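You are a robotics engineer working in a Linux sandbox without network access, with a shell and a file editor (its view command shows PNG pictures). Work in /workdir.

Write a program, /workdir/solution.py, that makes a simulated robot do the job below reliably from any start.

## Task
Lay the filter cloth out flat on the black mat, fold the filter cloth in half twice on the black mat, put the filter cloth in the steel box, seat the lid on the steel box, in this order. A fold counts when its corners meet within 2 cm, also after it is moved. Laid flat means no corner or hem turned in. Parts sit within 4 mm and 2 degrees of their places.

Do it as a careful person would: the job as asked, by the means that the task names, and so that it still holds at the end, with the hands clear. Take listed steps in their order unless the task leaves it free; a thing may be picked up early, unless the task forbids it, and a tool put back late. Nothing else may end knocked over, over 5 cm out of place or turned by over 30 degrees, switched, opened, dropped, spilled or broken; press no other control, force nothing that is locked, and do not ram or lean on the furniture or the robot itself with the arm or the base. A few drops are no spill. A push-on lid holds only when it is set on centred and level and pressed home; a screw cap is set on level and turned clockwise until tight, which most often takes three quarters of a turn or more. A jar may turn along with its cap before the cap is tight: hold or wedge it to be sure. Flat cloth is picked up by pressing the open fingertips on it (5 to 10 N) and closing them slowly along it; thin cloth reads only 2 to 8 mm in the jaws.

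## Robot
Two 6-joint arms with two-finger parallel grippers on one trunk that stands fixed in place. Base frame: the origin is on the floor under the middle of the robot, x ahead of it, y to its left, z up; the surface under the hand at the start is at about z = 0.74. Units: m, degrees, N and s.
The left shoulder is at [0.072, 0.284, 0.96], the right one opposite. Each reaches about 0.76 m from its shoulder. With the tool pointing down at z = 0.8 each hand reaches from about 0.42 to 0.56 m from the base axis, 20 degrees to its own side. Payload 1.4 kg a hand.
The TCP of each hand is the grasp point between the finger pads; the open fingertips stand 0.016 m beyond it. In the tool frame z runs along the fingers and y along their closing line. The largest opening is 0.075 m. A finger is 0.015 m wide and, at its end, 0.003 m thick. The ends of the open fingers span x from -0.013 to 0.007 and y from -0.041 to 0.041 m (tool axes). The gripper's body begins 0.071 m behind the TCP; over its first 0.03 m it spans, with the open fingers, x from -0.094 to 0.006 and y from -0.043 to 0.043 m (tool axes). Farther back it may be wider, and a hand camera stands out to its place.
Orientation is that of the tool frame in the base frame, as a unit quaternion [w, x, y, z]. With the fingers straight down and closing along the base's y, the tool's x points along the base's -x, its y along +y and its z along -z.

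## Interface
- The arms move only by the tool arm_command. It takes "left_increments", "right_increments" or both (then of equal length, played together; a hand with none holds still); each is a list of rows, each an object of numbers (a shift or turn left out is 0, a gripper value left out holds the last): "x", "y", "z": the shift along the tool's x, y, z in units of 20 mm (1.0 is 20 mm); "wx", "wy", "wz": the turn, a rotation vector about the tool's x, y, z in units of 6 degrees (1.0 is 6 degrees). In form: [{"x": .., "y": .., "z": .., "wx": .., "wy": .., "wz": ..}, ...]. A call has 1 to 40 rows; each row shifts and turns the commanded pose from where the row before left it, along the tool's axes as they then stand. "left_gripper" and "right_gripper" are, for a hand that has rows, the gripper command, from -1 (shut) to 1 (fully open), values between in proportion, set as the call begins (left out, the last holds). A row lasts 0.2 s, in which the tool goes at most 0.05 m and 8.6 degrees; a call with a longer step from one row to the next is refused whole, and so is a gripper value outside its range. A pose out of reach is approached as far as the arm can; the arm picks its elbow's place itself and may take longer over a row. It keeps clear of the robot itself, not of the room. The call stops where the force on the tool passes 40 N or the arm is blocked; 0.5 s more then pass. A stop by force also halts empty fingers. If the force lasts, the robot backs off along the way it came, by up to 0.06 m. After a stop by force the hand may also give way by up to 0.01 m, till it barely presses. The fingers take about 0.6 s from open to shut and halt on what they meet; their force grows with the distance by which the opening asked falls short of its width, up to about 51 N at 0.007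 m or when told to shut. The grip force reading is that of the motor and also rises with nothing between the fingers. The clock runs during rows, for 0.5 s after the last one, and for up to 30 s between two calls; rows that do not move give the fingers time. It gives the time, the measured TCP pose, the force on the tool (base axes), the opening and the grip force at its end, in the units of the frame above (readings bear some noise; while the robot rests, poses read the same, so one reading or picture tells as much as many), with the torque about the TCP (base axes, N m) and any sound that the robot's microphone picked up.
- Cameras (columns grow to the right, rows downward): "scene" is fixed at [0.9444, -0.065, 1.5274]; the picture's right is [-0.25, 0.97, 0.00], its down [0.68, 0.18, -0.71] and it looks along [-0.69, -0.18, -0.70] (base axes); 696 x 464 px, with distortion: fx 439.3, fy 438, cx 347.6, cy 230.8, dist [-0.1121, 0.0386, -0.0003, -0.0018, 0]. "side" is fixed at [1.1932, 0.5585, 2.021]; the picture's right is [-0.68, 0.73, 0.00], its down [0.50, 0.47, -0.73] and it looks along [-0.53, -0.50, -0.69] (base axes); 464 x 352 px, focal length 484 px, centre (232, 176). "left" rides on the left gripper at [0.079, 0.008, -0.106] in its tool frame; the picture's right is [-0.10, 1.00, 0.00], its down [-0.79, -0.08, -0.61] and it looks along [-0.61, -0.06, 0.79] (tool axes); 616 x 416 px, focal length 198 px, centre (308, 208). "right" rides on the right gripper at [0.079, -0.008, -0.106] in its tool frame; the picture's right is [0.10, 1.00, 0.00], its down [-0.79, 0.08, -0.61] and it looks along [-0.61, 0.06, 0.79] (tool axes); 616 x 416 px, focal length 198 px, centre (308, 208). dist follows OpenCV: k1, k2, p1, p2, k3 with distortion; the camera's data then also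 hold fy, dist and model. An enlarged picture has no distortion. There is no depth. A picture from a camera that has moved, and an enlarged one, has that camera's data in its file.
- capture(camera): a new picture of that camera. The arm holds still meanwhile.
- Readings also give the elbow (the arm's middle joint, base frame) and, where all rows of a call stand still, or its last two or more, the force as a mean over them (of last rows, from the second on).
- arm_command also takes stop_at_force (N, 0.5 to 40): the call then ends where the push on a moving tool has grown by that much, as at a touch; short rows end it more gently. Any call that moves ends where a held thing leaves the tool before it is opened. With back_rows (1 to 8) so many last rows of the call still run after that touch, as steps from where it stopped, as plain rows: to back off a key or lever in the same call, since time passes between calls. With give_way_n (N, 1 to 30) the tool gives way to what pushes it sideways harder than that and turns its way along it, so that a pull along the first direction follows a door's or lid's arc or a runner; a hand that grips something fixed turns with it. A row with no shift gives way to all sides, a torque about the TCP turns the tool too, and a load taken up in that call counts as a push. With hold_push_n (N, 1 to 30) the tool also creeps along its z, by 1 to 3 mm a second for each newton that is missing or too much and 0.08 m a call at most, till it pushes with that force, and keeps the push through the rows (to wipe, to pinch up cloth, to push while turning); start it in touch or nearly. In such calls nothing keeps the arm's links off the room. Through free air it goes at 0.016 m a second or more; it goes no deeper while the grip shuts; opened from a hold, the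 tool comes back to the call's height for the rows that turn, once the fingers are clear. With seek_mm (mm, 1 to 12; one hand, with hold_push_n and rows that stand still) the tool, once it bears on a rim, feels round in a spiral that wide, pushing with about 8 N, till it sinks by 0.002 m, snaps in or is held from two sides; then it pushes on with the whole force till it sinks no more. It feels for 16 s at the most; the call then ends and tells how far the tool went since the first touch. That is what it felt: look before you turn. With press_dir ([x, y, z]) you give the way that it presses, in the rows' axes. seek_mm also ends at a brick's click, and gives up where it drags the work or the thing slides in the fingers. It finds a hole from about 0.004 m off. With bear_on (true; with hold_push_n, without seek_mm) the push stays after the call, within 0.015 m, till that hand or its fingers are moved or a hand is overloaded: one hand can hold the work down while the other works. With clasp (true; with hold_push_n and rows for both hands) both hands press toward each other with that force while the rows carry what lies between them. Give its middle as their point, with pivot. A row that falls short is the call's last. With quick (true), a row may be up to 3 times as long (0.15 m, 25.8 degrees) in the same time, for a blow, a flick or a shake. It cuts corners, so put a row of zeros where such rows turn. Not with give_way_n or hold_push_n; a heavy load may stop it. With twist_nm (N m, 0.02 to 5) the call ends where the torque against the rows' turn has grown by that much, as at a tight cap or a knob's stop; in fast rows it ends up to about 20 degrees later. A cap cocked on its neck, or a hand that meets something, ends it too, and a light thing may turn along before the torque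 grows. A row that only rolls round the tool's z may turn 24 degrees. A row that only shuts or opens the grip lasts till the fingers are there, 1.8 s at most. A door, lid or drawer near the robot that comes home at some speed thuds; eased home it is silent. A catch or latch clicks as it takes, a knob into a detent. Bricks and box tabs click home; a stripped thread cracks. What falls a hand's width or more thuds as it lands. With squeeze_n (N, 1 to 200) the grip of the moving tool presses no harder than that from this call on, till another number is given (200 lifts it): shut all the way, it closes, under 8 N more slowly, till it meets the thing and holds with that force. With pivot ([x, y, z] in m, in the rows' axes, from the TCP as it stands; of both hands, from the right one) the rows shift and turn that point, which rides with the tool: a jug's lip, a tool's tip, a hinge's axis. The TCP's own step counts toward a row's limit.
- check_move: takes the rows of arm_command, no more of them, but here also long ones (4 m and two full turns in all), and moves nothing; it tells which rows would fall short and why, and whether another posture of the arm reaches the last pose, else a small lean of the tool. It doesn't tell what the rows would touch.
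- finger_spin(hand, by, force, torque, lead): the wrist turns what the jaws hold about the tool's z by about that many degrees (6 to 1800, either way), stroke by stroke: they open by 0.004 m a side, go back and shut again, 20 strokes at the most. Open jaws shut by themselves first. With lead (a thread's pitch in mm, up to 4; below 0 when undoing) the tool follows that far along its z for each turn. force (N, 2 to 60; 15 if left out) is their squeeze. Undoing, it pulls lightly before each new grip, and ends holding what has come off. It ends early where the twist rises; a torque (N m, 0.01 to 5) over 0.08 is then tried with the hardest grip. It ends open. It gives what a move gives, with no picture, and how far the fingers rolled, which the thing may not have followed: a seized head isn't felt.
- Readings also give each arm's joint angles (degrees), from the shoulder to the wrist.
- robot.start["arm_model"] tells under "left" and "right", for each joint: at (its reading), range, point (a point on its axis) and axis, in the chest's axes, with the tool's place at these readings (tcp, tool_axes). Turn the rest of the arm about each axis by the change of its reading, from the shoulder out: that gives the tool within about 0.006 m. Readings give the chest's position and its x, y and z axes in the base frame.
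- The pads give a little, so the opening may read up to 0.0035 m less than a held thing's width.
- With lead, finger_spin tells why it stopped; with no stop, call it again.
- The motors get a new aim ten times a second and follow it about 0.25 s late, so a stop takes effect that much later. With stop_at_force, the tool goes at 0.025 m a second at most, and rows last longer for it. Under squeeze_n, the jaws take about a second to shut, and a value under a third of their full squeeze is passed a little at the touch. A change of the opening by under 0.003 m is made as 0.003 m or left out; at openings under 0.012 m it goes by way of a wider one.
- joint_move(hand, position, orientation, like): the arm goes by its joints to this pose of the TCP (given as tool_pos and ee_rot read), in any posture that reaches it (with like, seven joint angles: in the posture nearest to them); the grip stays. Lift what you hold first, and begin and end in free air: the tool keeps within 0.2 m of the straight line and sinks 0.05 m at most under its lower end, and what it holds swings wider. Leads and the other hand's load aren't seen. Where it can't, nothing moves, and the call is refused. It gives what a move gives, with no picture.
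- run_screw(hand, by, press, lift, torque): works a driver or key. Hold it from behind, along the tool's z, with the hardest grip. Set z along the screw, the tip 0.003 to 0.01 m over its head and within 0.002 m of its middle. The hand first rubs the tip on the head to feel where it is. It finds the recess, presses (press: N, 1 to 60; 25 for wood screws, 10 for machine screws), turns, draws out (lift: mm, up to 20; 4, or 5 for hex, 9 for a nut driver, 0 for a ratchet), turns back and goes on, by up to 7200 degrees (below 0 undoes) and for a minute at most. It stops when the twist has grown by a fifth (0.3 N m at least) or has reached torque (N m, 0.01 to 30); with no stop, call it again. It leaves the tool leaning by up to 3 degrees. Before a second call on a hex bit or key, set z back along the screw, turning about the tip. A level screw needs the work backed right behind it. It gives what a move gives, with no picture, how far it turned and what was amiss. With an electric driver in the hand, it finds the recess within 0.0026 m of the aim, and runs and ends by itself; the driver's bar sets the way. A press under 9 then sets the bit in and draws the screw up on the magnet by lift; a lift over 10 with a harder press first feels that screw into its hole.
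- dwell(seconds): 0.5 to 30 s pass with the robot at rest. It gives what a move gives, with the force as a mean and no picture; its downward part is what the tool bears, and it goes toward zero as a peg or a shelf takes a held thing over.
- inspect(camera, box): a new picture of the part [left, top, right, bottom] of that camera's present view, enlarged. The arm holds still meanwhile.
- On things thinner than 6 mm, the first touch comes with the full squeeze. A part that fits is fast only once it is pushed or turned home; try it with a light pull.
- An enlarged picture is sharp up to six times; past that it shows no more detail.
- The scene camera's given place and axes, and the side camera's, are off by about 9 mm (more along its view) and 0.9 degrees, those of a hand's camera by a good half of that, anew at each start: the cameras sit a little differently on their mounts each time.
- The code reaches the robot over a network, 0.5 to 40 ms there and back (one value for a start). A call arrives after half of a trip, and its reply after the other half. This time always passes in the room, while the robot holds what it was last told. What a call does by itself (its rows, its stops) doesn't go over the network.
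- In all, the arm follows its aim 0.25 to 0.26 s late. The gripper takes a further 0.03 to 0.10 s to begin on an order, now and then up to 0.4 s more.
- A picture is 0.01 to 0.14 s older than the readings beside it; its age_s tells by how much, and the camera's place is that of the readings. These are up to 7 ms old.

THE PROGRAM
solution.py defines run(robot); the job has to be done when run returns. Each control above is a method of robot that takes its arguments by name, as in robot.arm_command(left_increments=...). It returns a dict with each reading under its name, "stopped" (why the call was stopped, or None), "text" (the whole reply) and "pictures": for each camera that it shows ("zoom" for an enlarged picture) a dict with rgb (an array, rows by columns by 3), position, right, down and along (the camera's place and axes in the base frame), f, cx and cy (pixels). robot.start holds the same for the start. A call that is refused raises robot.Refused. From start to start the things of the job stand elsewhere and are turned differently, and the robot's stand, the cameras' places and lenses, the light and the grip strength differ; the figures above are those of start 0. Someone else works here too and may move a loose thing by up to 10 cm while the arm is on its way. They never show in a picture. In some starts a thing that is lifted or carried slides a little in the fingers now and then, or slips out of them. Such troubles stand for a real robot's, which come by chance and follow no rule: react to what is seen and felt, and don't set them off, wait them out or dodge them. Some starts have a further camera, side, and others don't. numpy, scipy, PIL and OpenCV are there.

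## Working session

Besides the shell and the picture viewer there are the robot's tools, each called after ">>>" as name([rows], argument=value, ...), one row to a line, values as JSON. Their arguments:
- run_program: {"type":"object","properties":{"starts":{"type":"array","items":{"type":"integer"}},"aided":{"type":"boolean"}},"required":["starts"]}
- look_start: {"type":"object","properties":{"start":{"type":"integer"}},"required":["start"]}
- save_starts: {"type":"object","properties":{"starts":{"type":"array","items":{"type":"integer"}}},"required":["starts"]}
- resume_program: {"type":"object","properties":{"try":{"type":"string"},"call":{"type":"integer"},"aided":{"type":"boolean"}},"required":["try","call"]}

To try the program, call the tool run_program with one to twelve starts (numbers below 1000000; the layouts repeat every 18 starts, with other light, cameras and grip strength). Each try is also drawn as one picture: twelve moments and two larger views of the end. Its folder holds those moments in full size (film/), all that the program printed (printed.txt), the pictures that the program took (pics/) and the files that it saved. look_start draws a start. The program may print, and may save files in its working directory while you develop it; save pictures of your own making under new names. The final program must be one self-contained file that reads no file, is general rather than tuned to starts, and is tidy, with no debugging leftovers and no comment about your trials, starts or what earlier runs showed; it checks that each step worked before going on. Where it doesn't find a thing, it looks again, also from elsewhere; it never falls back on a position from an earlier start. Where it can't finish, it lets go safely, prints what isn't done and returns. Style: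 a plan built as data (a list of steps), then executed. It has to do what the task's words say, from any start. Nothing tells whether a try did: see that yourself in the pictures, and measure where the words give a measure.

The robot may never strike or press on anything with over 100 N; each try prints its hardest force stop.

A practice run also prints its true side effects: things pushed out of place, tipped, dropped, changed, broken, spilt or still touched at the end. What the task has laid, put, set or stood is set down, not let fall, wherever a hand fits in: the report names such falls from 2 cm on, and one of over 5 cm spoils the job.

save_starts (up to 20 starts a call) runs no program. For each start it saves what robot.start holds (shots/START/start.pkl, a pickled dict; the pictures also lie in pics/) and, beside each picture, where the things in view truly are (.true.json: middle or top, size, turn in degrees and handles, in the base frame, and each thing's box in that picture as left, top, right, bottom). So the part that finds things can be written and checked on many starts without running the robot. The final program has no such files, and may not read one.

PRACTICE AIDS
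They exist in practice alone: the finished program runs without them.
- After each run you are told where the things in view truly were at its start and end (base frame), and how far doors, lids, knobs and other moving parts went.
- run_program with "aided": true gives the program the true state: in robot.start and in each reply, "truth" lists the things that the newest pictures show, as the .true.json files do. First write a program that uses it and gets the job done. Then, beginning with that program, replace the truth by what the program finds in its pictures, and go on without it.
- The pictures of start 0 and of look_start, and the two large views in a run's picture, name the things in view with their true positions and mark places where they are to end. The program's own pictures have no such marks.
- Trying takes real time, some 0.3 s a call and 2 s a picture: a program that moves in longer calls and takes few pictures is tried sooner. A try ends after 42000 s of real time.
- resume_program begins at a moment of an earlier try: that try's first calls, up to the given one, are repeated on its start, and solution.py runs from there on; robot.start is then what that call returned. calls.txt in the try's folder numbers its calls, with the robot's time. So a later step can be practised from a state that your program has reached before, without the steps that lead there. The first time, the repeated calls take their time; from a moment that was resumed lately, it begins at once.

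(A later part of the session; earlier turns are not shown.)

```bash
cd /workdir; cat src/g_cloth_hands.py
```

```text
# ---------------------------------------------------------------- handling the cloth

CLOTH_SIDE = 0.318
LAYER = 0.002
SCOOP_OPENINGS = {1: 0.034, 2: 0.04, 4: 0.058}
SCOOP_STEPS = {1: 0.0013, 2: 0.0024, 4: 0.005}
SCOOP_LEADS = {1: 0.0, 2: 0.008, 4: 0.012}
SCOOP_MARGIN = 0.006
SCOOP_DEPTH = 0.62
JAW_SPEED = 0.026
PRESS_FORCE = 2.0
HOVER = 0.09
HOLDING = 0.0011
DOUBLED = 0.00205
ELBOW_SPARE = rad(37)


def side_of(hand):
    return 1 if hand.name == 'left' else -1


def upright(hand, tip, facing=None, tilt=0.0):
    """Joint angles for this place with the fingers pointing down as nearly as they can, facing so or as now."""
    way = hand.outward(tip)
    roll = np.clip(hand.q[5] if facing is None else facing - way, JOINT_LOW[5], JOINT_HIGH[5])
    guess = np.r_[hand.joints(tip, grip_axes(way, tilt))[:5], roll]
    return hand.reach(tip, grip_axes(way + roll, tilt, way), guess, np.r_[left_of(direction(way)), 0])


def watch_pose(hand, xy):
    """A pose high by the shoulder from which the hand's camera sees this place clear of the fingers."""
    way, far = hand.outward(xy), norm(xy - hand.foot[:2])
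    tilt = np.clip(np.arctan2(far - 0.13, 0.45) - rad(8), rad(12), rad(45))
    return upright(hand, at(hand.foot[:2] + 0.24 * direction(way), 0.33), way, tilt)


def park_pose(hand):
    """A pose off to the arm's own side, out of the other's way and of the cameras' view."""
    way = hand.outward((0, 0)) / 4 + side_of(hand) * rad(55)
    return upright(hand, at(hand.foot[:2] + 0.27 * direction(way), 0.3), way, rad(20))


def tipped(toward, angle):
    """The turn that tips this level direction downward."""
    return turn(np.r_[left_of(toward), 0] * angle)


class Scoop:
    """A grasp in which one finger holds the cloth down and the other sweeps a corner over the mat up against it."""

    press, aims, narrowest, slide, across, thinnest = 3.0, 2, 0.014, 0.85, 0.0, HOLDING

    def __init__(self, hand, xy, bisector, layers, swing, side, least_tilt):
        self.hand, self.bisector, self.layers, self.least_tilt = hand, bisector, layers, least_tilt
        self.opening, self.step, self.lead = SCOOP_OPENINGS[layers], SCOOP_STEPS[layers], SCOOP_LEADS[layers]
        self.swing = swing
        self.inward = direction(heading(bisector) + self.across + swing)
        self.facing = hand.outward(xy) + wrap(heading(self.inward) + side * np.pi / 2 - hand.outward(xy))
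        self.aim_at(xy)

    def aim_at(self, xy):
        """Take this as the place to be grasped, and tilt the fingers until the arm has room to spare there."""
        hand, self.xy = self.hand, xy
        for self.tilt in np.arange(self.least_tilt, rad(49), rad(2)):
            self.place()
            self.axes = grip_axes(self.facing, self.tilt)
            self.q = hand.joints(at(self.middle), self.leaning(0))
            lifted = hand.joints(at(self.pinch, 0.015), self.leaning(1))
            self.possible = hand.can_take(self.q) and joint_room(lifted) > rad(2)
            if self.possible and min(self.q[2], lifted[2]) > ELBOW_SPARE:
                break
        fingers = hand.fingers(self.q, self.opening)
        self.possible = self.possible and all(thing.gaps(fingers).min() > 0.004 for thing in hand.obstacles.values())
        self.balls = hand.balls(self.q)
        self.cost = (self.tilt / rad(30)) ** 2 + (self.swing / rad(25)) ** 2

    def place(self):
        """Set where the open fingers come down, and where they meet."""
        heel = min(self.tilt / rad(12), 1) * 0.008 * direction(self.facing)
        self.middle = (self.xy + heel + self.inward * (self.opening / 2 - SCOOP_MARGIN)
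                       + self.opening / 2 * (self.bisector - self.inward * (self.inward @ self.bisector)))
        self.pinch = self.middle + self.opening / 2 * self.inward

    @property
    def home(self):
        """Where the shut jaws put the corner back as it lay."""
        return self.xy + SCOOP_DEPTH * self.opening * self.bisector

    def leaning(self, shut):
        """Axes that keep the outer finger on the mat and the inner one on the cloth when the jaws are so far shut."""
        return tipped(self.inward, -self.step / max((1 - shut) * self.opening, self.narrowest)) @ self.axes

    def pose(self, height, xy=None, shut=0.0):
        drop = self.step * min((1 - shut) * self.opening / self.narrowest, 1)
        tip = at(self.middle if xy is None else xy, height + 0.005 * np.sin(self.tilt) + drop / 2)
        return self.hand.reach(tip, self.leaning(shut), self.q, self.axes[:, 1])

    def sighted(self, view, within):
        """Where a view from close by shows the place to be taken; None if it is not there."""
        outline = cloth_outline([view])
        if not len(outline.points):
            return None
        corners = [corner.handle for corner in outline.corners if corner.inward @ self.bisector > 0.3]
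        places = sorted(corners, key=lambda xy: norm(xy - self.xy)) + [outline.points[outline.nearest(self.xy)]]
        return next((xy for xy in places if norm(xy - self.xy) < within), None)

    def aimed(self, view, within):
        xy = self.sighted(view, within)
        if xy is not None:
            self.aim_at(xy)
        return xy is not None

    def miss(self):
        return self.hand.tip[:2] - self.middle

    def amiss(self, rig):
        return not -0.007 < self.miss() @ self.inward < 0.004 or norm(self.miss()) > 0.008

    def sweeping(self, shares):
        """Joint aims with which the sticking joints slide the fingers to their meeting place, as the jaws shut so far."""
        hand, start = self.hand, self.hand.tip[:2]
        path = np.array([self.pose(-0.003, start + shut * (self.pinch - start), shut) for shut in shares])
        moves, usual = path[-1] - path[0], stiction(hand.q)
        ways = np.where(np.abs(moves) > rad(0.5), np.sign(moves), np.sign(hand.aim - hand.q))
        pull = hand.bearing(np.r_[self.inward, 0])
        pull = pull * self.lead / norm(hand.pose(hand.q + pull)[0] - hand.tip)
        hand.goal, hand.load = path[-1], hand.load + pull
        return list(path + hand.load + ways * usual * np.where(ways * hand.load < 0, self.slide, 1))

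    def lifting(self, stops):
        """Joint angles for stops that are so far inward of the pinch, so high, and point so far toward the cloth."""
        route = [self.hand.q]
        for inward, height, lean in stops:
            route.append(self.hand.reach(at(self.pinch + inward * self.bisector, height),
                                         tipped(self.bisector, -rad(lean)) @ self.axes, route[-1], self.axes[:, 0]))
        return route[1:]

    def hem(self, toward):
        """The heading of the corner's hem that runs more nearly that way."""
        angle = wrap(heading(toward) - heading(self.bisector))
        return heading(toward) - angle + np.copysign(np.pi / 4, angle)

    def carrying(self, hem, yaw, over, bend):
        """Axes that keep a line of this heading level, the cloth yawed, turned over about it and bent at the tips."""
        body = left_of(direction(hem)) * np.sign(left_of(direction(hem)) @ self.bisector)
        return about_z(yaw) @ tipped(body, over) @ tipped(self.inward, bend - np.pi / 2) @ self.axes


class TipScoop(Scoop):
    """A scoop of a square corner whose tip is turned in."""

    def sighted(self, view, within):
        outline = cloth_outline([view])
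        corner = outline.square_corner(outline.nearest(self.xy)) if len(outline.points) > 200 else None
        if corner and corner.doubt < 20 and norm(corner.handle - self.xy) < within:
            return corner.handle
        return super().sighted(view, within)


class EdgeScoop(Scoop):
    """A scoop of a place on the cloth's edge, the bisector standing square to it."""

    def sighted(self, view, within):
        outline = cloth_outline([view])
        xy = outline.crossing(self.xy, self.bisector) if len(outline.points) else None
        return xy if xy is not None and norm(xy - self.xy) < within else None


class Pinch(Scoop):
    """A grasp in which both fingers press on the cloth, either side of the bisector, and gather it up."""

    press, aims, across, inset = 7.0, 1, np.pi / 2, 0.05

    def place(self):
        self.middle = self.pinch = self.xy + self.inset * self.bisector
        self.step = 0.0


class LinePinch(Pinch, EdgeScoop):
    """A pinch at the end of a printed line."""

    aims, inset = 4, 0.018

    def amiss(self, rig):
        """Whether the fingertips, where they have come down, are off the edge or off the line between them."""
        across, tip = left_of(self.bisector), self.hand.tip
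        line = printed_line([rig.glance(self.hand)], tip[:2], self.bisector, (0.0, 0.02), tip[2] - MAT_Z, 0.009)
        note('   line', self.hand.name[0], None if line is None else np.array([(line - self.xy) @ across, (tip[:2] - line) @ across]))
        if line is not None:
            self.xy = self.xy + ((line - self.xy) @ across) * across
            self.place()
        return not -0.007 < self.miss() @ self.bisector < 0.004 or abs(self.miss() @ across) > 0.0015


class Stroke(Scoop):
    """A press on the top layer, from which the fingertips draw it along the bisector."""

    press, aims = 2.0, 1

    def place(self):
        self.middle = self.pinch = self.xy
        self.opening, self.step, self.lead = 0.018, 0.0, 0.0

    def draw(self, rig, length):
        """Aim farther and farther along, until the fingertips have slid so far; then lift them."""
        hand, start, ahead = self.hand, self.hand.tip[:2], length
        while (left := length - (hand.tip[:2] - start) @ self.bisector) > 0.002 and ahead < length + 0.03:
            self.pinch, ahead = start + ahead * self.bisector, ahead + max(0.6 * left, 0.003)
            rig.command({hand: list(np.linspace(hand.aim, self.sweeping([0, 1])[-1], 4)[1:])})
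            note('   drawn', np.array([(hand.tip[:2] - start) @ self.bisector, (hand.tip[:2] - start) @ left_of(self.bisector), hand.tip[2] - MAT_Z]))
        rig.line({hand: [self.pose(0.04, hand.tip[:2])]}, speed=0.08)


def scoop_options(hand, corner, layers=1, tilts=(0,), swings=(0, 15, -15, 30, -30), kind=Scoop):
    """The scoops of this corner that the hand can make, the easiest first."""
    options = [kind(hand, corner.xy, corner.inward, layers, rad(swing), side, rad(tilt))
               for swing in swings for side in (1, -1) for tilt in tilts]
    return sorted((scoop for scoop in options if scoop.possible), key=lambda scoop: scoop.cost)


def touch_down(rig, scoops):
    """Set the open fingertips on their places, again where they miss."""
    rig.line({s.hand: [s.pose(0.024)] for s in scoops}, rows=3)
    astray, leads = scoops, dict.fromkeys(scoops, 0.0)
    for left in reversed(range(scoops[0].aims)):
        rig.line({s.hand: [s.pose(0.009, s.middle + leads[s])] for s in astray}, rows=2)
        rig.line({s.hand: [s.pose(-0.003, s.middle + leads[s])] for s in astray}, speed=0.02,
                 loads={s.hand: s.hand.bearing(-s.press * UP) for s in astray})
        note(' miss', *[np.array([s.miss() @ s.bisector, s.miss() @ left_of(s.bisector)]) for s in astray])
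        astray = [s for s in astray if s.amiss(rig)]
        if not left or not astray:
            break
        leads = {s: leads[s] - 0.7 * s.miss() for s in astray}
        rig.line({s.hand: [s.pose(0.02, s.middle + leads[s])] for s in astray}, rows=2)


def sweep(rig, scoops):
    """Shut the jaws slowly while each hand follows the place where its fingers are to meet."""
    closed = JAW_SPEED * ROW_TIME * np.arange(max(s.opening for s in scoops) / JAW_SPEED / ROW_TIME + 2)
    aims = {s.hand: s.sweeping(np.minimum(closed / s.opening, 1)) for s in scoops}
    rig.command({hand: list(np.linspace(hand.aim, path[0], 3)[1:]) for hand, path in aims.items()})
    stage_scoop('ready', scoops)
    rig.command({hand: path[1:] for hand, path in aims.items()}, **rig.set_jaws(dict.fromkeys(aims, 0.0)), squeeze_n=30)
    if max(hand.width for hand in aims) > 0.006:
        rig.rest(0.5)
    note('  swept', *[f'w{s.hand.width * 1e4:.0f} lag {(s.pinch - s.hand.tip[:2]) @ s.inward * 1e3:.0f} z{(s.hand.tip[2] - MAT_Z) * 1e3:.1f}' for s in scoops])
    stage_scoop('shut', scoops)
    for scoop in scoops:
        scoop.pinch = scoop.hand.tip[:2]
    rig.line({s.hand: [s.pose(0.016, s.pinch, 1)] for s in scoops}, speed=0.1)


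def take(rig, scoops, within=0.025):
    """Look closely, set the open fingers down and sweep the cloth up; whether all hands hold it."""
    idle = {hand: park_pose(hand) for hand in rig.hands if all(s.hand is not hand for s in scoops) and hand.opening}
    for tried, steeper in enumerate((1.0, 1.4, 0.5)):
        if not rig.travel({s.hand: s.pose(HOVER) for s in scoops} | idle, openings={s.hand: s.opening for s in scoops}):
            return False
        idle = {}
        for scoop in scoops:
            scoop.step *= steeper
            if not scoop.aimed(rig.look(scoop.hand.name), within + 0.01 * tried):
                note('aim failed')
                return False
        touch_down(rig, scoops)
        note(*[f'press {s.hand.name[0]} {(s.xy * 1e3).round()} in {np.degrees(heading(s.inward)):.0f} face {np.degrees(s.facing):.0f} tilt {np.degrees(s.tilt):.0f} z{(s.hand.tip[2] - MAT_Z) * 1e3:.0f} off {s.miss() @ s.bisector * 1e3:.0f},{s.miss() @ left_of(s.bisector) * 1e3:.0f} F{s.hand.force[2]:.0f} step {s.step * 1e3:.1f} |' for s in scoops])
        stage_scoop('down', scoops)
        sweep(rig, scoops)
        stage_scoop('held', scoops)
        scoops = [s for s in scoops if s.hand.width < s.thinnest]
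        if not scoops:
            return True
        rig.line({s.hand: [s.pose(0.008, s.home, 1)] for s in scoops}, speed=0.05)
        let_go(rig, [scoop.hand for scoop in scoops])
    return False


def left_behind(rig, scoop, beyond):
    """Whether a layer sticks out so far beyond the outer finger, now that the hand has lifted the corner."""
    view, (tip, axes) = rig.glance(scoop.hand), scoop.hand.pose()
    outer = -axes[:, 1] * np.sign(scoop.axes[:2, 1] @ scoop.inward)
    edge = largest_patch(cloth_pixels(view))[0][:, ::-1]
    stage_left(scoop, ((view.rays(edge) - unit(tip - view.place)) @ outer).max(initial=0))
    return ((view.rays(edge) - unit(tip - view.place)) @ outer > beyond).sum() > 5


def lay_back(rig, scoops):
    """Put scooped corners back where they lay."""
    rig.line({s.hand: [s.pose(0.035, s.pinch, 1), s.pose(0.01, s.home, 1)] for s in scoops}, speed=0.1)
    let_go(rig, [scoop.hand for scoop in scoops])


def let_go(rig, hands, opening=0.018):
    """Open the fingers a little and draw them back off the cloth."""
    rig.grip(dict.fromkeys(hands, opening), rows=2)
    routes = {}
    for hand in hands:
        tip, axes = hand.pose()
        routes[hand] = [hand.reach(tip - back * axes[:, 2] + up * UP, axes, hand.q)
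                        for back, up in ((0.024, 0.006), (0.04, 0.03))]
    rig.line(routes, speed=0.12)


def pinch_anywhere(rig, outline):
    """Pinch the cloth up where it is deepest and a hand gets at it; that hand, or None."""
    depth = cv2.distanceTransform(np.uint8(outline.mask), cv2.DIST_L2, 3)[::12, ::12]
    cells = np.argwhere(depth > 8)
    for xy in TABLE_GRID.place(12 * cells[np.argsort(-depth[tuple(cells.T)])])[:80]:
        hand = min(rig.hands, key=lambda hand: norm(xy - hand.foot[:2]))
        low, high = (upright(hand, at(xy, height), hand.outward(xy)) for height in (0.002, 0.12))
        clear = all(thing.gaps(hand.fingers(low, 0.04)).min() > 0.006 for thing in rig.obstacles.values())
        if clear and not rig.obstacles['lid'].outside(xy) < 0 and norm(hand.pose(low)[0] - at(xy)) < 0.006:
            rig.travel({hand: high, rig.other(hand): park_pose(rig.other(hand))}, openings={hand: 0.04})
            rig.line({hand: [upright(hand, at(xy, 0.03))]}, speed=0.12)
            rig.line({hand: [low]}, speed=0.03, loads={hand: hand.bearing(-PRESS_FORCE * UP, low)})
            rig.grip({hand: 0.0}, rows=9, squeeze_n=30)
            rig.line({hand: [high]}, speed=0.12)
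            return hand if hand.width > HOLDING else None
    return None


def put_down(rig):
    """Lower whatever the hands still hold to just over the mat, and let it go."""
    for hand in rig.hands:
        if hand.opening == 0 and hand.width > HOLDING and hand.tip[2] > MAT_Z + 0.04:
            side = side_of(hand)
            place = np.clip(hand.tip[:2] * [1, side], [-0.12, 0.08], [0.05, 0.14]) * [1, side]
            rig.line({hand: [upright(hand, at(place, 0.015))]}, speed=0.15)
        if hand.opening == 0:
            let_go(rig, [hand], 0.03)
```

```bash
cd /workdir; cat src/d_motion.py
```

```text
# ---------------------------------------------------------------- motion

JOINT_SIGNS = {'left': np.array([-1, 1, 1, 1, 1, 1]), 'right': np.array([1, 1, 1, 1, -1, -1])}
JOINT_STIFFNESS = np.array([80., 80, 80, 10, 10, 10])
JOINT_EASE = np.array([1, 1, 1, 0.5, 0.3, 0.3])
OPEN = 0.075
ROW_TIME = 0.2
GRIPPER_BALLS = np.array([[-0.044, 0, -0.12, 0.04], [-0.066, 0, -0.085, 0.045], [-0.022, 0, -0.085, 0.045],
                          [0.04, 0, -0.105, 0.014], [0.085, 0, -0.112, 0.021], [-0.02, 0, -0.045, 0.032],
                          [-0.008, 0, -0.015, 0.02], [-0.003, 0, 0.005, 0.012]])
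PLATE = np.array([[-0.09, -0.432, 0.795], [0.161, 0.432, 0.858]])
PLATE_MARGINS = np.array([0.017, 0.015, 0.017, 0.017, 0.034, 0.035, 0.015, 0.016, 0.038, 0.038, 0.048])
ARM_GAP = 0.02


def grip_axes(facing, tilt=0.0, tilt_heading=None):
    """Tool axes with the camera looking along facing, and the fingers tilted toward tilt_heading."""
    toward = facing if tilt_heading is None else tilt_heading
    return turn(-tilt * np.r_[left_of(direction(toward)), 0]) @ about_z(facing) @ FINGERS_DOWN


def gap_between(balls, others):
    return (norm(balls[:, None, :3] - others[:, :3], axis=2) - balls[:, 3:] - others[:, 3]).min()


def tip_jacobian(q):
    def tip(angles):
        tcp, axes = chain(angles)[3:]
        return tcp + axes @ TCP_TO_TIP
    return np.array([(tip(q + 1e-4 * e) - tip(q)) / 1e-4 for e in np.eye(6)]).T


class Hand:
    """One arm, addressed by the true pose of the point between its fingertips."""

    def __init__(self, name, survey, start, obstacles):
        self.name, self.survey, self.obstacles = name, survey, obstacles
        self.read(start)
        self.aim = self.q.copy()
        self.goal = self.q.copy()
        self.load, self.support, self.burden = np.zeros(6), np.zeros(6), 0.0
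        self.opening, self.astray = OPEN, False

    def read(self, reply):
        angles = np.array(reply[self.name + '_joint angles'])[[0, 1, 3, 4, 5, 6]]
        self.q = rad(angles - [0, 0, 0, 0, 90, 0]) * JOINT_SIGNS[self.name]
        self.width = reply[self.name + '_grip_width']
        self.force = self.survey.stand()[1] @ reply[self.name + '_wrist_force']

    @property
    def foot(self):
        return self.survey.foot_pose(self.name)[0]

    def pose(self, q=None):
        tcp, axes = self.survey.tool_pose(self.name, self.q if q is None else q)
        return tcp + axes @ TCP_TO_TIP, axes

    @property
    def tip(self):
        return self.pose()[0]

    def joints(self, tip, axes):
        return self.survey.joints_for(self.name, tip - axes @ TCP_TO_TIP, axes)

    def crowding(self, q):
        """How far each part of the hand intrudes on the room kept round the robot, the table and the things on it."""
        balls = self.balls(q)[-11:]
        shift, swing = self.survey.stand()
        centres = (balls[:, :3] - shift) @ swing
        gaps = [norm(centres - np.clip(centres, *PLATE), axis=1) - balls[:, 3] - PLATE_MARGINS,
                norm(balls[3:, :2] - self.foot[:2], axis=1) - balls[3:, 3] - 0.07,
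                balls[:-3, 2] - balls[:-3, 3] - MAT_Z - 0.015]
        gaps += [thing.gaps(balls[:-2]) - 0.013 for thing in self.obstacles.values()]
        return np.maximum(-np.concatenate(gaps), 0)

    def can_take(self, q, intrusion=0.0):
        return joint_room(q) > rad(2) and self.crowding(q).max() <= intrusion

    def reach(self, tip, axes, guess=None, hinge=None):
        """Joint angles that put the fingertips there, the axes turned as little as need be, and that about the hinge."""
        def misfit(q):
            place, actual = self.pose(q)
            error = turn_vector(actual @ axes.T)
            error = error if hinge is None else error - 0.7 * (error @ hinge) * hinge
            return np.r_[(place - tip) / 0.0005, error / rad(10), self.crowding(q) / 0.001]

        low, high = JOINT_LOW + rad(2), JOINT_HIGH - rad(2)
        q = self.joints(tip, axes)
        guess = q if guess is None else guess
        if self.can_take(q) and abs(q[5] - guess[5]) < np.pi:
            return q
        return least_squares(misfit, np.clip(guess, low + 0.01, high - 0.01), bounds=(low, high), ftol=1e-3,
                             max_nfev=60).x

    def shifted(self, q, tip):
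        """Joint angles near these that bring the fingertips to this place nearby."""
        for _ in range(3):
            slopes = self.survey.foot_pose(self.name)[1] @ tip_jacobian(q) * JOINT_EASE
            step = slopes.T @ np.linalg.solve(slopes @ slopes.T + 1e-4 * np.eye(3), tip - self.pose(q)[0])
            q = np.clip(q + JOINT_EASE * step, JOINT_LOW - rad(2), JOINT_HIGH + rad(2))
        return q

    def outward(self, xy):
        return heading(np.asarray(xy)[:2] - self.foot[:2])

    def balls(self, q=None):
        """Balls (x, y, z, radius) that cover the arm; the last eight are the hand."""
        q = (self.q if q is None else q) + self.survey.x[self.survey.part[self.name]][:6]
        elbow, joint, wrist, tcp, axes = chain(q)
        motor = wrist + 0.055 * np.cross(about_z(q[0])[:, 1], unit(joint - wrist))
        centres = np.vstack([np.linspace(0 * elbow, elbow, 6), np.linspace(elbow, joint, 6), wrist, motor,
                             tcp + GRIPPER_BALLS[:, :3] @ axes.T])
        foot, lean = self.survey.foot_pose(self.name)
        return np.c_[foot + centres @ lean.T, np.r_[np.full(14, 0.042), GRIPPER_BALLS[:, 3]]]

    def fingers(self, q, opening):
        """Balls that cover the fingers at this opening."""
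        tip, axes = self.pose(q)
        return np.array([np.r_[tip + axes @ [x, side * (opening / 2 + y), z], radius] for side in (1, -1)
                         for x, y, z, radius in ((0, 0, -0.006, 0.008), (-0.004, 0.002, -0.024, 0.012),
                                                 (-0.01, 0.004, -0.045, 0.018))])

    def bearing(self, force, q=None):
        """The joint offsets with which the fingertips exert this force."""
        return tip_jacobian(self.q if q is None else q).T @ (self.survey.stand()[1].T @ force) / JOINT_STIFFNESS

    def aims_along(self, path, load):
        """Joint aims that make the sticking joints follow the path, bear the hand's burden and end with this load."""
        usual = stiction(self.q)
        lead = np.clip(self.aim - self.q - self.load - self.support, -1.8 * usual, 1.8 * usual)
        ways = first_ways = np.sign(lead)
        surplus = np.maximum(np.abs(lead) - usual, -rad(0.15)) * (np.abs(lead) > 0.6 * usual) * (not self.load.any())
        driven, last, aims = np.zeros(6, bool), self.q, []
        for k, q in enumerate(path):
            moves, presses = np.abs(q - last) > rad(0.1), np.abs(load) > 0.5 * usual
            ways = np.where(presses, np.sign(load), np.where(moves, np.sign(q - last), ways))
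            driven, last = driven | moves | presses, np.where(moves, q, last)
            kept = (ways == first_ways) * (np.abs(q - self.q) < rad(15)) * ~presses
            lead = lead + driven * np.clip(ways * (stiction(q) + kept * surplus) - lead, -rad(1.6), rad(1.6))
            share = min((k + 1) / max(len(path) - 1, 1), 1)
            self.support = self.bearing(self.burden * UP, q) if self.burden else np.zeros(6)
            aims.append(q + lead + self.support + self.load + share * (load - self.load))
        return aims


def row_between(before, after):
    """The row that leads from one set of joint angles to another."""
    (tcp, axes), (next_tcp, next_axes) = chain(before)[3:], chain(after)[3:]
    numbers = np.r_[axes.T @ (next_tcp - tcp) / 0.02, turn_vector(axes.T @ next_axes) / rad(6)]
    return dict(zip(('x', 'y', 'z', 'wx', 'wy', 'wz'), numbers.tolist()))


def row_length(before, after):
    """That row's share of the longest step allowed."""
    numbers = list(row_between(before, after).values())
    return max(norm(numbers[:3]) * 0.02 / 0.049, norm(numbers[3:]) * 6 / 8.4)


def short_steps(before, after):
    """The way between two sets of joint angles for each hand, cut into steps that a row can make."""
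    parts = int(np.ceil(max(row_length(a, b) for a, b in zip(before, after))))
    if parts <= 1:
        return [after]
    stops = np.linspace(before, after, parts + 1)
    return [step for a, b in zip(stops, stops[1:]) for step in short_steps(a, b)]


def paced(path):
    """The path (steps by hands by joints), slowed where it is fast and eased in and out."""
    lengths = np.array([max(max(row_length(a, b) for a, b in zip(before, after)), np.abs(after - before).max() / rad(13))
                        for before, after in zip(path, path[1:])])
    gone = np.cumsum(lengths) - lengths / 2
    allowed = np.minimum(np.sqrt(0.04 + np.minimum(0.5 * gone, 0.22 * (lengths.sum() - gone))), 0.86)
    times = np.r_[0, np.cumsum(np.maximum(lengths / allowed, 1))]
    return interp1d(times, path, axis=0)(np.linspace(0, times[-1], int(np.ceil(times[-1] - 0.01)) + 1))


class Rig:
    """Both arms and all cameras."""

    def __init__(self, robot, survey):
        self.robot, self.survey, self.obstacles, self.time = robot, survey, {}, 0.0
        self.left, self.right = self.hands = [Hand(name, survey, robot.start, self.obstacles) for name in HANDS]

    def other(self, hand):
        return self.right if hand is self.left else self.left

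    def hidden(self, view):
        """Where the robot may stand between the camera and the table."""
        mask = np.uint8(~view.clear_of_gripper())
        shift, swing = self.survey.stand()
        plate = np.array([[x, y, z] for x in np.linspace(*PLATE[:, 0], 3) for y in np.linspace(*PLATE[:, 1], 9)
                          for z in PLATE[:, 2]]) @ swing.T + shift
        plate = plate[(plate - view.place) @ view.axes[:, 2] > 0.05]
        if len(plate):
            cv2.fillConvexPoly(mask, cv2.convexHull(np.int32(view.project(plate))), 1)
        for hand in self.hands:
            for ball in hand.balls()[:0 if hand.name == view.camera else None]:
                depth = (ball[:3] - view.place) @ view.axes[:, 2]
                if depth > 0.1:
                    radius = (ball[3] + 0.022) * view.focal[0] * norm(ball[:3] - view.place) / depth ** 2
                    cv2.circle(mask, tuple(int(n) for n in view.project(ball[:3])), int(radius), 1, -1)
        return mask > 0

    def read(self, reply):
        for hand in self.hands:
            hand.read(reply)
        self.time = reply['time_s']
        return reply

    def anchor(self, hand):
        """Make the pose where the hand is its commanded pose, which is unknown after a row fell short."""
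        q = hand.q.copy()
        tcp, axes = chain(q)[3:]
        angles = np.degrees(q * JOINT_SIGNS[hand.name]) + [0, 0, 0, 0, 90, 0]
        with suppress(self.robot.Refused):
            self.read(self.robot.joint_move(hand=hand.name, position=(self.survey.foot[hand.name] + tcp).tolist(),
                                            orientation=np.roll(Rotation.from_matrix(axes).as_quat(), 1).tolist(),
                                            like=np.insert(angles, 2, 0).tolist()))
            hand.aim, hand.astray = q, False
        note('anchor', hand.name, not hand.astray)

    def command(self, steps, **arguments):
        """One call that leads the hands' aims through these steps; its reply, and the number of rows that ran."""
        for hand, aims in steps.items():
            arguments[hand.name + '_increments'] = [row_between(a, b) for a, b in zip([hand.aim] + aims, aims)]
        reply = self.read(self.robot.arm_command(**arguments))
        short = dict(re.findall(r'(\w+) hand out of reach.*?row (\d+)', reply['text'])) if len(steps) == 2 else {}
        count = min([len(aims)] + [int(row) for row in short.values()])
        for hand, aims in steps.items():
            hand.aim, hand.astray = aims[count - 1], hand.astray or hand.name in short
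            if reply['stopped']:
                hand.aim, hand.goal, hand.astray = hand.q.copy(), hand.q.copy(), False
                hand.load, hand.support = np.zeros(6), np.zeros(6)
            adrift = hand.opening > 0 and np.abs(hand.aim - hand.q - hand.load).max() > rad(4)
            if (hand.astray or adrift) and hand.tip[2] > MAT_Z + 0.025:
                self.anchor(hand)
        return reply, count

    def set_jaws(self, openings):
        for hand, opening in openings.items():
            hand.opening = opening
        return {hand.name + '_gripper': float(2 * opening / OPEN - 1) for hand, opening in openings.items()}

    def play(self, paths, openings=None, loads=None, **options):
        """Run joint paths of equal length; False if the robot stopped short of their end."""
        hands, aims = list(paths), []
        path = paced(np.stack([[hand.q] + list(paths[hand]) for hand in hands], 1))
        for k, hand in enumerate(hands):
            load = (loads or {}).get(hand, np.zeros(6))
            aims.append(hand.aims_along(list(path[1:, k]) + [path[-1, k]], load))
            hand.goal, hand.load = path[-1, k], load
        steps = [np.array([hand.aim for hand in hands])]
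        for step in np.stack(aims, 1):
            steps += short_steps(steps[-1], step)
        steps, jaws, setbacks = steps[1:], self.set_jaws(openings or {}), 0
        while steps:
            chunk = (short_steps(np.array([hand.aim for hand in hands]), steps[0]) + steps[1:])
            reply, count = self.command({hand: [step[k] for step in chunk[:40]] for k, hand in enumerate(hands)},
                                        **jaws, **options)
            setbacks += count < len(chunk[:40])
            if reply['stopped'] or 'meet the other arm' in reply['text'] or setbacks > 3:
                return False
            steps, jaws = chunk[count:], {}
        return True

    def skirt(self, before, after, depth=3):
        """The step from one set of joint angles to the next, with more stops where it would cut close by something."""
        middle = {hand: (before[hand] + q) / 2 for hand, q in after.items()}
        cutting = [hand for hand, q in middle.items() if hand.crowding(q).max() > 0.007]
        if not cutting or not depth:
            return [after]
        for hand in cutting:
            place = (hand.pose(before[hand])[0] + hand.pose(after[hand])[0]) / 2
            middle[hand] = hand.reach(place, hand.pose(middle[hand])[1], middle[hand])
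        if any(hand.crowding(middle[hand]).max() > 0.007 for hand in cutting):
            return [after]
        return self.skirt(before, middle, depth - 1) + self.skirt(middle, after, depth - 1)

    def trace(self, routes, speed, rows=1, arcs=False):
        """Joint paths that lead the fingertips in step through lists of joint angles, straight or round the shoulder."""
        steps = [{hand: hand.q for hand in routes}]
        stops = {hand: [(hand.pose(q)[0], q) for q in [hand.q] + route] for hand, route in routes.items()}
        for k in range(len(next(iter(routes.values())))):
            legs = {hand: stop[k] + stop[k + 1] for hand, stop in stops.items()}
            count = max(max(norm(end - tip) / (speed * ROW_TIME), np.abs(end_q - q).max() / rad(12))
                        for tip, q, end, end_q in legs.values())
            for share in np.linspace(0, 1, max(int(np.ceil(count)), rows) + 1)[1:]:
                step = {}
                for hand, (tip, q, end, end_q) in legs.items():
                    place = tip + share * (end - tip)
                    if arcs:
                        radii = norm(np.array([tip, end])[:, :2] - hand.foot[:2], axis=1)
                        place[:2] = hand.foot[:2] + np.interp(share, [0, 1], radii) * direction(hand.outward(place))
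                    step[hand] = hand.shifted(q + share * (end_q - q), place)
                    if share < 1 and hand.crowding(step[hand]).max() > 0.003:
                        step[hand] = hand.reach(place, hand.pose(step[hand])[1], step[hand])
                steps += self.skirt(steps[-1], step)
        return {hand: [step[hand] for step in steps[1:]] for hand in routes}

    def line(self, routes, speed=0.2, rows=1, **extras):
        return self.play(self.trace(routes, speed, rows), **extras)

    def swing(self, goals, **extras):
        """Go to these joint angles by the shortest way."""
        count = int(max(np.abs(q - hand.q).max() / rad(12) for hand, q in goals.items())) + 2
        return self.play({hand: np.linspace(hand.q, q, count)[1:] for hand, q in goals.items()}, **extras)

    def travel(self, goals, **extras):
        """Go through free air to these joint angles, one hand waiting for the other where they would meet."""
        paths = self.trace({hand: [q] for hand, q in goals.items()}, 0.25, arcs=True)
        count = len(next(iter(paths.values())))
        balls = [[hand.balls(q) for q in [hand.q] + paths.get(hand, [hand.q] * count)] for hand in self.hands]

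        def steps(wait):
            return np.clip(np.arange(count + abs(wait) + 1)[:, None] - np.maximum([wait, -wait], 0), 0, count)

        def gap(wait):
            return min(gap_between(balls[0][i], balls[1][j]) for i, j in steps(wait))

        wait = max((0, -count // 2, count // 2, -count, count), key=lambda wait: min(gap(wait), ARM_GAP))
        went = self.play({hand: [([hand.q] + paths[hand])[k] for k in ks[1:]]
                          for hand, ks in zip(self.hands, steps(wait).T) if hand in goals}, **extras)
        return went or all(norm(hand.tip - hand.pose(q)[0]) < 0.035 for hand, q in goals.items())

    def settle(self, hands, within=0.003, tries=2):
        """Nudge the joints until the fingertips rest where they were last sent."""
        for _ in range(tries):
            astray = [hand for hand in hands if norm(hand.tip - hand.pose(hand.goal)[0]) > within]
            if astray:
                self.play({hand: [hand.goal] for hand in astray})

    def grip(self, openings, rows=2, **options):
        """Set the fingers' openings while the arms keep their aim."""
        self.command({hand: [hand.aim] * rows for hand in openings}, **self.set_jaws(openings), **options)

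    def rest(self, seconds):
        self.read(self.robot.dwell(seconds=seconds))

    def look(self, camera):
        """A new picture; that of a hand camera is fitted to the mat."""
        for pause in (0, 1.0):
            if pause:
                self.rest(pause)
            view = self.survey.view(camera, self.robot.capture(camera=camera)['pictures'][camera])
            view.registered = camera not in HANDS or self.survey.register(view)
            if view.registered:
                break
        view.hidden = self.hidden(view)
        return view

    def glance(self, hand):
        """A new picture of a hand's camera, placed by the arm's readings alone."""
        return self.survey.view(hand.name, self.robot.capture(camera=hand.name)['pictures'][hand.name])

    def zoom(self, view, points, margin=0.0):
        """An enlarged picture, from where the view was taken, of the part round these points."""
        spots = np.array([point + margin * np.array([x, y, 0]) for point in points for x in (-1, 1) for y in (-1, 1)])
        pixels, size = view.project(spots), np.array(view.rgb.shape[1::-1])
        span = size * np.clip((np.ptp(pixels, axis=0) / size).max(), 1 / 6, 1)
        corner = np.clip((pixels.min(0) + pixels.max(0) - span) / 2, 0, size - span)
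        box = [int(n) for n in np.r_[corner, corner + span]]
        close = self.survey.view(view.camera, self.robot.inspect(camera=view.camera, box=box)['pictures']['zoom'])
        close.place, close.axes = view.place, view.axes
        close.hidden = self.hidden(close)
        return close

    def fixed_views(self, points, margin=0.0):
        """Enlarged pictures of these points from the cameras that stand in the room."""
        return [self.zoom(self.survey.view(*start), points, margin) for start in self.survey.fixed.items()]

    def close_views(self, hands, points, margin):
        """Enlarged pictures of these points from the cameras in the room and those of these hands."""
        return self.fixed_views(points, margin) + [self.zoom(self.look(hand.name), points, margin) for hand in hands]
```

```bash
cd /workdir; cat src/c_survey.py; cat src/f_cloth_vision.py
```

```text
# ---------------------------------------------------------------- self-calibration

FINGER_ENDS = np.array([[0.005, -0.039, 0.016], [0.005, 0.039, 0.016]])
HANDS = ('left', 'right')


def robust_fit(residuals, covariance, guess, noise):
    """Most likely parameters under a Gaussian prior round zero and heavy-tailed residuals."""
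    prior, x = np.linalg.inv(covariance), guess.copy()
    start = residuals(x)
    slopes = np.array([(residuals(x + 1e-5 * e) - start) / 1e-5 for e in np.eye(len(x))]).T
    for _ in range(8):
        error = residuals(x)
        weight = 1 / (noise ** 2 + (1.4 * error) ** 2)
        information = prior + (slopes.T * weight) @ slopes
        x = x - np.linalg.solve(information, prior @ x + (slopes.T * weight) @ error)
    return x, np.linalg.inv(information)


class Survey:
    """A Kalman estimate of how the stand, the cameras and the joints truly sit, learnt from pictures."""

    def __init__(self, start, mat_middle, mat_turn):
        stand = np.r_[-about_z(-mat_turn)[:2, :2] @ mat_middle, -mat_turn]
        camera = [0.007] * 3 + [rad(0.7)] * 3
        arm = [rad(1.5)] * 6 + [0.002] * 3 + [rad(0.8)] * 3 + [0.004] * 3 + [rad(0.5)] * 3
        parts = [('stand', stand, [0.03, 0.03, rad(3)]), ('table', TABLE_SIDES, [0.008] * 4),
                 ('scene', np.zeros(6), camera), ('side', np.zeros(6), camera),
                 ('left', np.zeros(18), arm), ('right', np.zeros(18), arm)]
        ends = np.cumsum([len(mean) for _, mean, _ in parts])
        self.part = {name: np.arange(end - len(mean), end) for (name, mean, _), end in zip(parts, ends)}
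        self.x = np.concatenate([mean for _, mean, _ in parts])
        self.covariance = np.diag(np.concatenate([spread for _, _, spread in parts]) ** 2)
        self.foot, self.mount, self.white, self.fixed = {}, {}, {}, {}
        chest = np.array(start['chest position'])
        for name in HANDS:
            model, view = start['arm_model'][name], View(name, start['pictures'][name])
            axes = Rotation.from_matrix(np.transpose(model['tool_axes'])).as_matrix()
            self.foot[name] = chest + np.r_[model['point'][0][:2], 0]
            self.mount[name] = (axes.T @ (view.read_place - chest - model['tcp']), axes.T @ view.read_axes)
            body = view.tint()[int(0.92 * len(view.rgb)):, int(view.centre[0]) - 25:int(view.centre[0]) + 25]
            self.white[name] = np.median(body.reshape(-1, 2), 0) - GRIPPER_TINT

    def stand(self, x=None):
        tx, ty, angle = (self.x if x is None else x)[self.part['stand']]
        return np.array([tx, ty, 0]), about_z(angle)

    def foot_pose(self, name, x=None):
        x = self.x if x is None else x
        shift, swing = self.stand(x)
        own = x[self.part[name]]
        return shift + swing @ (self.foot[name] + own[6:9]), swing @ turn(own[9:12])

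    def tool_pose(self, name, q, x=None):
        x = self.x if x is None else x
        foot, lean = self.foot_pose(name, x)
        tcp, axes = chain(q + x[self.part[name]][:6])[3:]
        return foot + lean @ tcp, lean @ axes

    def joints_for(self, name, tcp, axes):
        foot, lean = self.foot_pose(name)
        return solve_chain(lean.T @ (tcp - foot), lean.T @ axes) - self.x[self.part[name]][:6]

    def mount_pose(self, name, x=None):
        own = (self.x if x is None else x)[self.part[name]]
        return self.mount[name][0] + own[12:15], turn(own[15:18]) @ self.mount[name][1]

    def camera_pose(self, view, x):
        if view.q is None:
            shift, swing = self.stand(x)
            own = x[self.part[view.camera]]
            return shift + swing @ (view.read_place + own[:3]), swing @ turn(own[3:]) @ view.read_axes
        tcp, axes = self.tool_pose(view.camera, view.q, x)
        place, camera_axes = self.mount_pose(view.camera, x)
        return tcp + axes @ place, axes @ camera_axes

    def view(self, camera, data):
        view = View(camera, data)
        view.white = self.white.get(camera, np.zeros(2))
        if camera in HANDS:
            place, camera_axes = self.mount[camera]
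            axes = view.read_axes @ camera_axes.T
            view.q = solve_chain(view.read_place - axes @ place - self.foot[camera], axes)
        view.place, view.axes = self.camera_pose(view, self.x)
        return view

    def slopes(self, function, names):
        """How a function of the estimate changes with the named parts of it."""
        slopes = np.zeros((len(function(self.x)), len(self.x)))
        for i in np.concatenate([self.part[name] for name in names]):
            step = np.eye(len(self.x))[i] * 1e-5
            slopes[:, i] = (function(self.x + step) - function(self.x - step)) / 2e-5
        return slopes

    def absorb(self, slopes, before, change, after):
        """Take in that a linear function of the estimate, spread as before, proved to be change, spread as after."""
        gain = self.covariance @ slopes.T @ np.linalg.inv(before)
        self.x = self.x + gain @ change
        self.covariance = self.covariance - gain @ (before - after) @ gain.T

    def register(self, view):
        """Fit the view's pose to the sides of the mat and the table, and learn from it."""
        place, axes, table = view.place, view.axes, self.x[self.part['table']]

        def deviation(x):
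            other_place, other_axes = self.camera_pose(view, x)
            return np.r_[other_place - place, turn_vector(other_axes @ axes.T), x[self.part['table']] - table]

        def pose(change):
            return place + change[:3], turn(change[3:6]) @ axes

        slopes = self.slopes(deviation, ('stand', 'table', view.camera))
        play = [0.0002] * 3 + [rad(0.01)] * 3 if view.q is None else [0.0012] * 3 + [rad(0.2)] * 3
        before = slopes @ self.covariance @ slopes.T + np.diag(np.r_[play, [0.001] * 4] ** 2)
        spread = np.sqrt(before.diagonal())
        widest = np.clip(2.5 * view.focal[0] * (spread[:3].max() / (place[2] - MAT_Z) + spread[3:6].max()), 6, 26)
        change = np.zeros(10)
        for reach in (widest, widest / 2.5, 3):
            view.place, view.axes = pose(change)
            found = find_sides(view, round(reach), table + change[6:])
            if len(found) < 15:
                view.place, view.axes = place, axes
                return False
            side, found_at = found[:, 0].astype(int), change[6:].copy()

            def residuals(trial):
                moved = ((side >= 4) * (trial[6:] - found_at)[side % 4])[:, None] * SIDE_NORMALS[side % 4]
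                return ((view.project(found[:, 1:4] + moved, pose(trial)) - found[:, 4:6]) * found[:, 6:]).sum(1)

            change, after = robust_fit(residuals, before, change, max(reach / 5, 0.8))
        if np.median(np.abs(residuals(change))) > 0.7 or change @ np.linalg.solve(before, change) > 45:
            view.place, view.axes = place, axes
            return False
        self.absorb(slopes, before, change, after)
        view.place, view.axes = pose(change)
        return True

    def register_fingers(self, name, views):
        """Learn where a hand's camera sits from the open fingers, which stay dark in every view."""
        view = views[0]
        bright = np.max([v.logs[..., 1] for v in views], 0)

        def ends(x):
            return view.project(FINGER_ENDS, self.mount_pose(name, x)).ravel()

        seen = []
        for u, v in ends(self.x).reshape(2, 2).astype(int):
            patch = cv2.resize(np.exp(bright[v - 20:v + 40, u - 24:u + 24]), None, fx=4, fy=4,
                               interpolation=cv2.INTER_CUBIC)
            dark, light = np.percentile(patch[160:], 10), np.median(patch[:80])
            _, labels, stats, _ = cv2.connectedComponentsWithStats(np.uint8(patch < 0.55 * dark + 0.45 * light))
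            if light < 1.6 * dark or len(stats) < 2:
                return False
            rows, columns = np.nonzero(labels == 1 + stats[1:, cv2.CC_STAT_AREA].argmax())
            if rows.min() == 0:
                return False
            seen += [u - 24 + (columns[rows < rows.min() + 6].mean() + 0.5) / 4, v - 20 + rows.min() / 4 - 0.5]
        slopes, noise = self.slopes(ends, (name,)), np.eye(4) * 0.8 ** 2
        before = slopes @ self.covariance @ slopes.T
        share = before @ np.linalg.inv(before + noise)
        surprise = seen - ends(self.x)
        if surprise @ np.linalg.solve(before + noise, surprise) > 30:
            return False
        self.absorb(slopes, before, share @ surprise, before - share @ before)
        return True


# ---------------------------------------------------------------- seeing the cloth

TABLE_GRID = Grid((-0.30, -0.47), (0.37, 0.50), 0.001)


def disc(radius):
    return cv2.getStructuringElement(cv2.MORPH_ELLIPSE, (2 * radius + 1,) * 2)


def largest_patch(mask):
    """The outline of the mask's largest patch as (row, column) cells, and the patch with its holes filled."""
    outlines = cv2.findContours(np.uint8(mask), cv2.RETR_EXTERNAL, cv2.CHAIN_APPROX_NONE)[0]
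    filled = np.zeros(mask.shape, np.uint8)
    if not outlines:
        return np.zeros((0, 2)), filled > 0
    outline = max(outlines, key=cv2.contourArea)
    return outline[:, 0, ::-1], cv2.drawContours(filled, [outline], 0, 1, -1) > 0


def table_pixels(view):
    """Where the view shows the table top or what lies on it."""
    rows, columns = view.rgb.shape[:2]
    pixels = np.stack(np.meshgrid(np.arange(2, columns, 4), np.arange(2, rows, 4)), -1)
    xy = view.on_plane(pixels)[..., :2]
    on_table = (xy @ SIDE_NORMALS[:, :2].T < TABLE_SIDES + [-0.005, 0.03, 0.03, 0]).all(-1)
    return cv2.resize(np.uint8(on_table), (columns, rows), interpolation=cv2.INTER_NEAREST) > 0


def cloth_pixels(view):
    """Where the view shows the cloth: bright, and of a hue that no blend of wood and grey has."""
    logs = np.log(cv2.GaussianBlur(view.rgb.astype(np.float32), (0, 0), 2.0) + 4)
    tint = logs[..., :2] - logs[..., 1:] - view.white
    hue, light = tint[..., 1] - 1.47 * tint[..., 0], view.logs[..., 1]
    usable = table_pixels(view) & (view.rgb[..., 2] < 246)
    plain = usable & (hue < 0.055)
    if plain.sum() > 2000:
        hue = hue - np.median(hue[plain])
    hued = usable & (hue > 0.045) & (tint[..., 1] > 0.08) & ((view.rgb[..., 0] < 248) | (tint[..., 1] < 0.25))
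    sure = cv2.erode(np.uint8(hued), disc(4)) > 0
    if sure.sum() < 30:
        return np.zeros(light.shape, bool)
    level = np.percentile(light[sure], 60)
    dark = plain & (light < level - 0.5) & view.grey() & ~view.hidden
    floor = np.median(light[dark]) + 0.2 if dark.sum() > 2000 else level - 0.7
    core = cv2.morphologyEx(np.uint8(hued & (light > floor)), cv2.MORPH_OPEN, disc(2))
    rim = ((cv2.dilate(core, disc(3)) > 0) & (light > np.maximum(cv2.dilate(light, disc(3)) - 0.42, floor))
           & (view.tint()[..., 0] < 0.14) & (tint[..., 1] > 0.09))
    mask = np.uint8(rim | (cv2.erode(core, disc(3)) > 0))
    return cv2.medianBlur(cv2.morphologyEx(mask, cv2.MORPH_CLOSE, disc(2)), 3) > 0


class Outline:
    """The cloth's outline on the mat's plane, as points a millimetre apart, counter-clockwise."""

    def __init__(self, mask):
        cells, self.mask = largest_patch(mask)
        self.area = self.mask.sum() * TABLE_GRID.step ** 2
        self.points = np.zeros((0, 2))
        if self.area > 5e-4:
            xy = gaussian_filter1d(TABLE_GRID.place(cells), 1.0, axis=0, mode='wrap')
            xy = xy if cv2.contourArea(np.float32(xy), True) > 0 else xy[::-1]
            along = np.r_[0, np.cumsum(norm(np.diff(xy, axis=0), axis=1))]
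            self.points = np.stack([np.interp(np.arange(0, along[-1], 0.001), along, c) for c in xy.T], 1)
            self.middle = TABLE_GRID.place(np.argwhere(self.mask).mean(0))

    def peaks(self, arm, widest):
        """Where the outline, taken at this scale, turns left most sharply."""
        if len(self.points) < 4 * arm:
            return []
        ahead, behind = (unit(np.roll(self.points, -k, 0) - self.points) for k in (arm, -arm))
        angles = np.arctan2((left_of(ahead) * behind).sum(1), (ahead * behind).sum(1)) % (2 * np.pi)
        return np.flatnonzero((angles == minimum_filter1d(angles, arm, mode='wrap')) & (angles < widest))

    def square_corner(self, index):
        """The corner that the sides round this point of the outline would make, were its tip not turned."""
        def fitted(wider, missing):
            rough = Corner(np.roll(self.points, -index, 0), 36 + 2 * wider, 80 + 2 * wider, 1.5 * missing)
            start = self.nearest(self.crossing(rough.xy, rough.inward))
            return Corner(np.roll(self.points, -start, 0), 27 + wider, 70 + wider, missing)

        corner = fitted(0, 0.02)
        if corner.doubt < 6 or len(self.points) < 900:
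            return corner
        return min(corner, fitted(22, 0.04), key=lambda corner: corner.doubt)

    @cached_property
    def corners(self):
        """The pointed places of the outline, and the square corners whose tips stand up or are turned in."""
        pointed = [Corner(np.roll(self.points, -k, 0), 4, 32, 0.001) for k in self.peaks(22, rad(135))]
        cropped = [self.square_corner(k) for k in self.peaks(55, rad(122))]
        corners = []
        for corner in sorted(pointed + [c for c in cropped if c.doubt < 7 and c.blunt > 0.003], key=lambda c: c.doubt):
            if all(norm(corner.xy - other.xy) > 0.03 for other in corners):
                corners.append(corner)
        return corners

    def nearest(self, xy):
        return int(norm(self.points - xy, axis=1).argmin())

    def crossing(self, xy, along):
        """The place nearest to xy where the outline crosses the line through it."""
        aside = np.abs((self.points - xy) @ left_of(along))
        return self.points[(norm(self.points - xy, axis=1) + 10 * aside).argmin()]

    def bulge(self, start, end, skip=0.0):
        """How far the outline strays from the straight line between two of its places, the shorter way round."""
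        first, last = sorted((self.nearest(start), self.nearest(end)))
        arc = min(self.points[first:last + 1], np.vstack([self.points[last:], self.points[:first + 1]]), key=len)
        middle = np.minimum(norm(arc - start, axis=1), norm(arc - end, axis=1)) >= skip
        return np.abs((arc[middle] - start) @ left_of(unit(end - start))).max(initial=0)

    def quad(self, ahead):
        """The outline's corners near-left, far-left, far-right and near-right, taking it for a rectangle."""
        if len(self.points) < 300:
            raise Failed('the cloth is not in view')
        ahead = direction(heading(ahead) + wrap(rad(cv2.minAreaRect(np.float32(self.points))[2]) - heading(ahead), np.pi / 2))
        return [self.square_corner((self.points @ (a * ahead + b * left_of(ahead))).argmax())
                for a, b in ((-1, 1), (1, 1), (1, -1), (-1, -1))]


class Corner:
    """A corner of an outline that starts there: where its sides meet, how much of its tip is missing, how sure it is."""

    def __init__(self, points, first, last, missing):
        sides, anchors, wobble = [], [], 0
        for stretch in (points[first:last], points[-first:-last:-1]):
            anchor, way = stretch.mean(0), np.linalg.svd(stretch - stretch.mean(0))[2][0]
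            wobble = max(wobble, np.abs((stretch - anchor) @ left_of(way)).max())
            sides.append(way * np.sign(way @ (stretch[-1] - stretch[0])))
            anchors.append(anchor)
        steps = np.linalg.lstsq(np.transpose([sides[0], -sides[1]]), anchors[1] - anchors[0], rcond=None)[0]
        crossing = anchors[0] + steps[0] * sides[0]
        self.inward = unit(sides[0] + sides[1])
        tip = min(np.vstack([points[:last], points[-last:]]), key=lambda xy: xy @ self.inward)
        self.blunt = max((tip - crossing) @ self.inward, 0)
        self.xy = tip if self.blunt == 0 else crossing if self.blunt < missing + 0.003 else points[0]
        self.handle = self.xy + max((points[0] - self.xy) @ self.inward - 0.012, 0) * self.inward
        self.angle = np.arccos(np.clip(sides[0] @ sides[1], -1, 1))
        self.doubt = (((self.angle - np.pi / 2) / rad(12)) ** 2 + (max(self.blunt - missing, 0) / 0.0015) ** 2
                      + (wobble / 0.0015) ** 2 + missing / 0.01)


def cloth_outline(views):
    """The outline of what some view shows as cloth and no view shows as bare."""
    cloth, bare = False, False
    for view in views:
        pixels, light = cloth_pixels(view), view.logs[..., 1]
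        pale = ~pixels & ~view.wood() & (light > (np.median(light[pixels]) - 0.3 if pixels.any() else np.inf))
        unknown = view.hidden | (cv2.dilate(cv2.erode(np.uint8(pale), disc(2)), disc(4)) > 0)
        shown = cv2.morphologyEx(np.uint8(TABLE_GRID.draw(view, pixels, MAT_Z + 0.001) > 0.5), cv2.MORPH_CLOSE, disc(9))
        filled, known = largest_patch(shown)[1], TABLE_GRID.draw(view, ~unknown, MAT_Z + 0.001) > 0.9
        cloth, bare = cloth | filled, bare | known & ~filled & (shown == 0)
    return Outline(cv2.morphologyEx(np.uint8(cloth & ~bare), cv2.MORPH_OPEN, disc(1)))


def printed_line(views, xy, along, stretch, height, reach):
    """The point abreast of xy on the line that is printed along this stretch from it; None if none shows."""
    across = np.arange(-reach - 0.006, reach + 0.006, 0.0005)
    spots = xy + np.linspace(*stretch, 17)[:, None, None] * along + across[:, None] * left_of(along)
    offsets = []
    for view in views:
        pixels = view.project(np.dstack([spots, np.full(spots.shape[:2], MAT_Z + height)]))
        if view.inside(pixels).all() and not view.sample(np.uint8(view.hidden), pixels).any():
            blue = gaussian_filter1d(view.sample(view.logs[..., 2] - view.logs[..., 0], pixels).mean(0), 2)
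            dip = np.minimum(blue[:-24], blue[24:]) - blue[12:-12]
            offsets += [across[12 + dip.argmax()]] if dip.max() > 0.012 else []
    return xy + np.median(offsets) * left_of(along) if offsets else None
```

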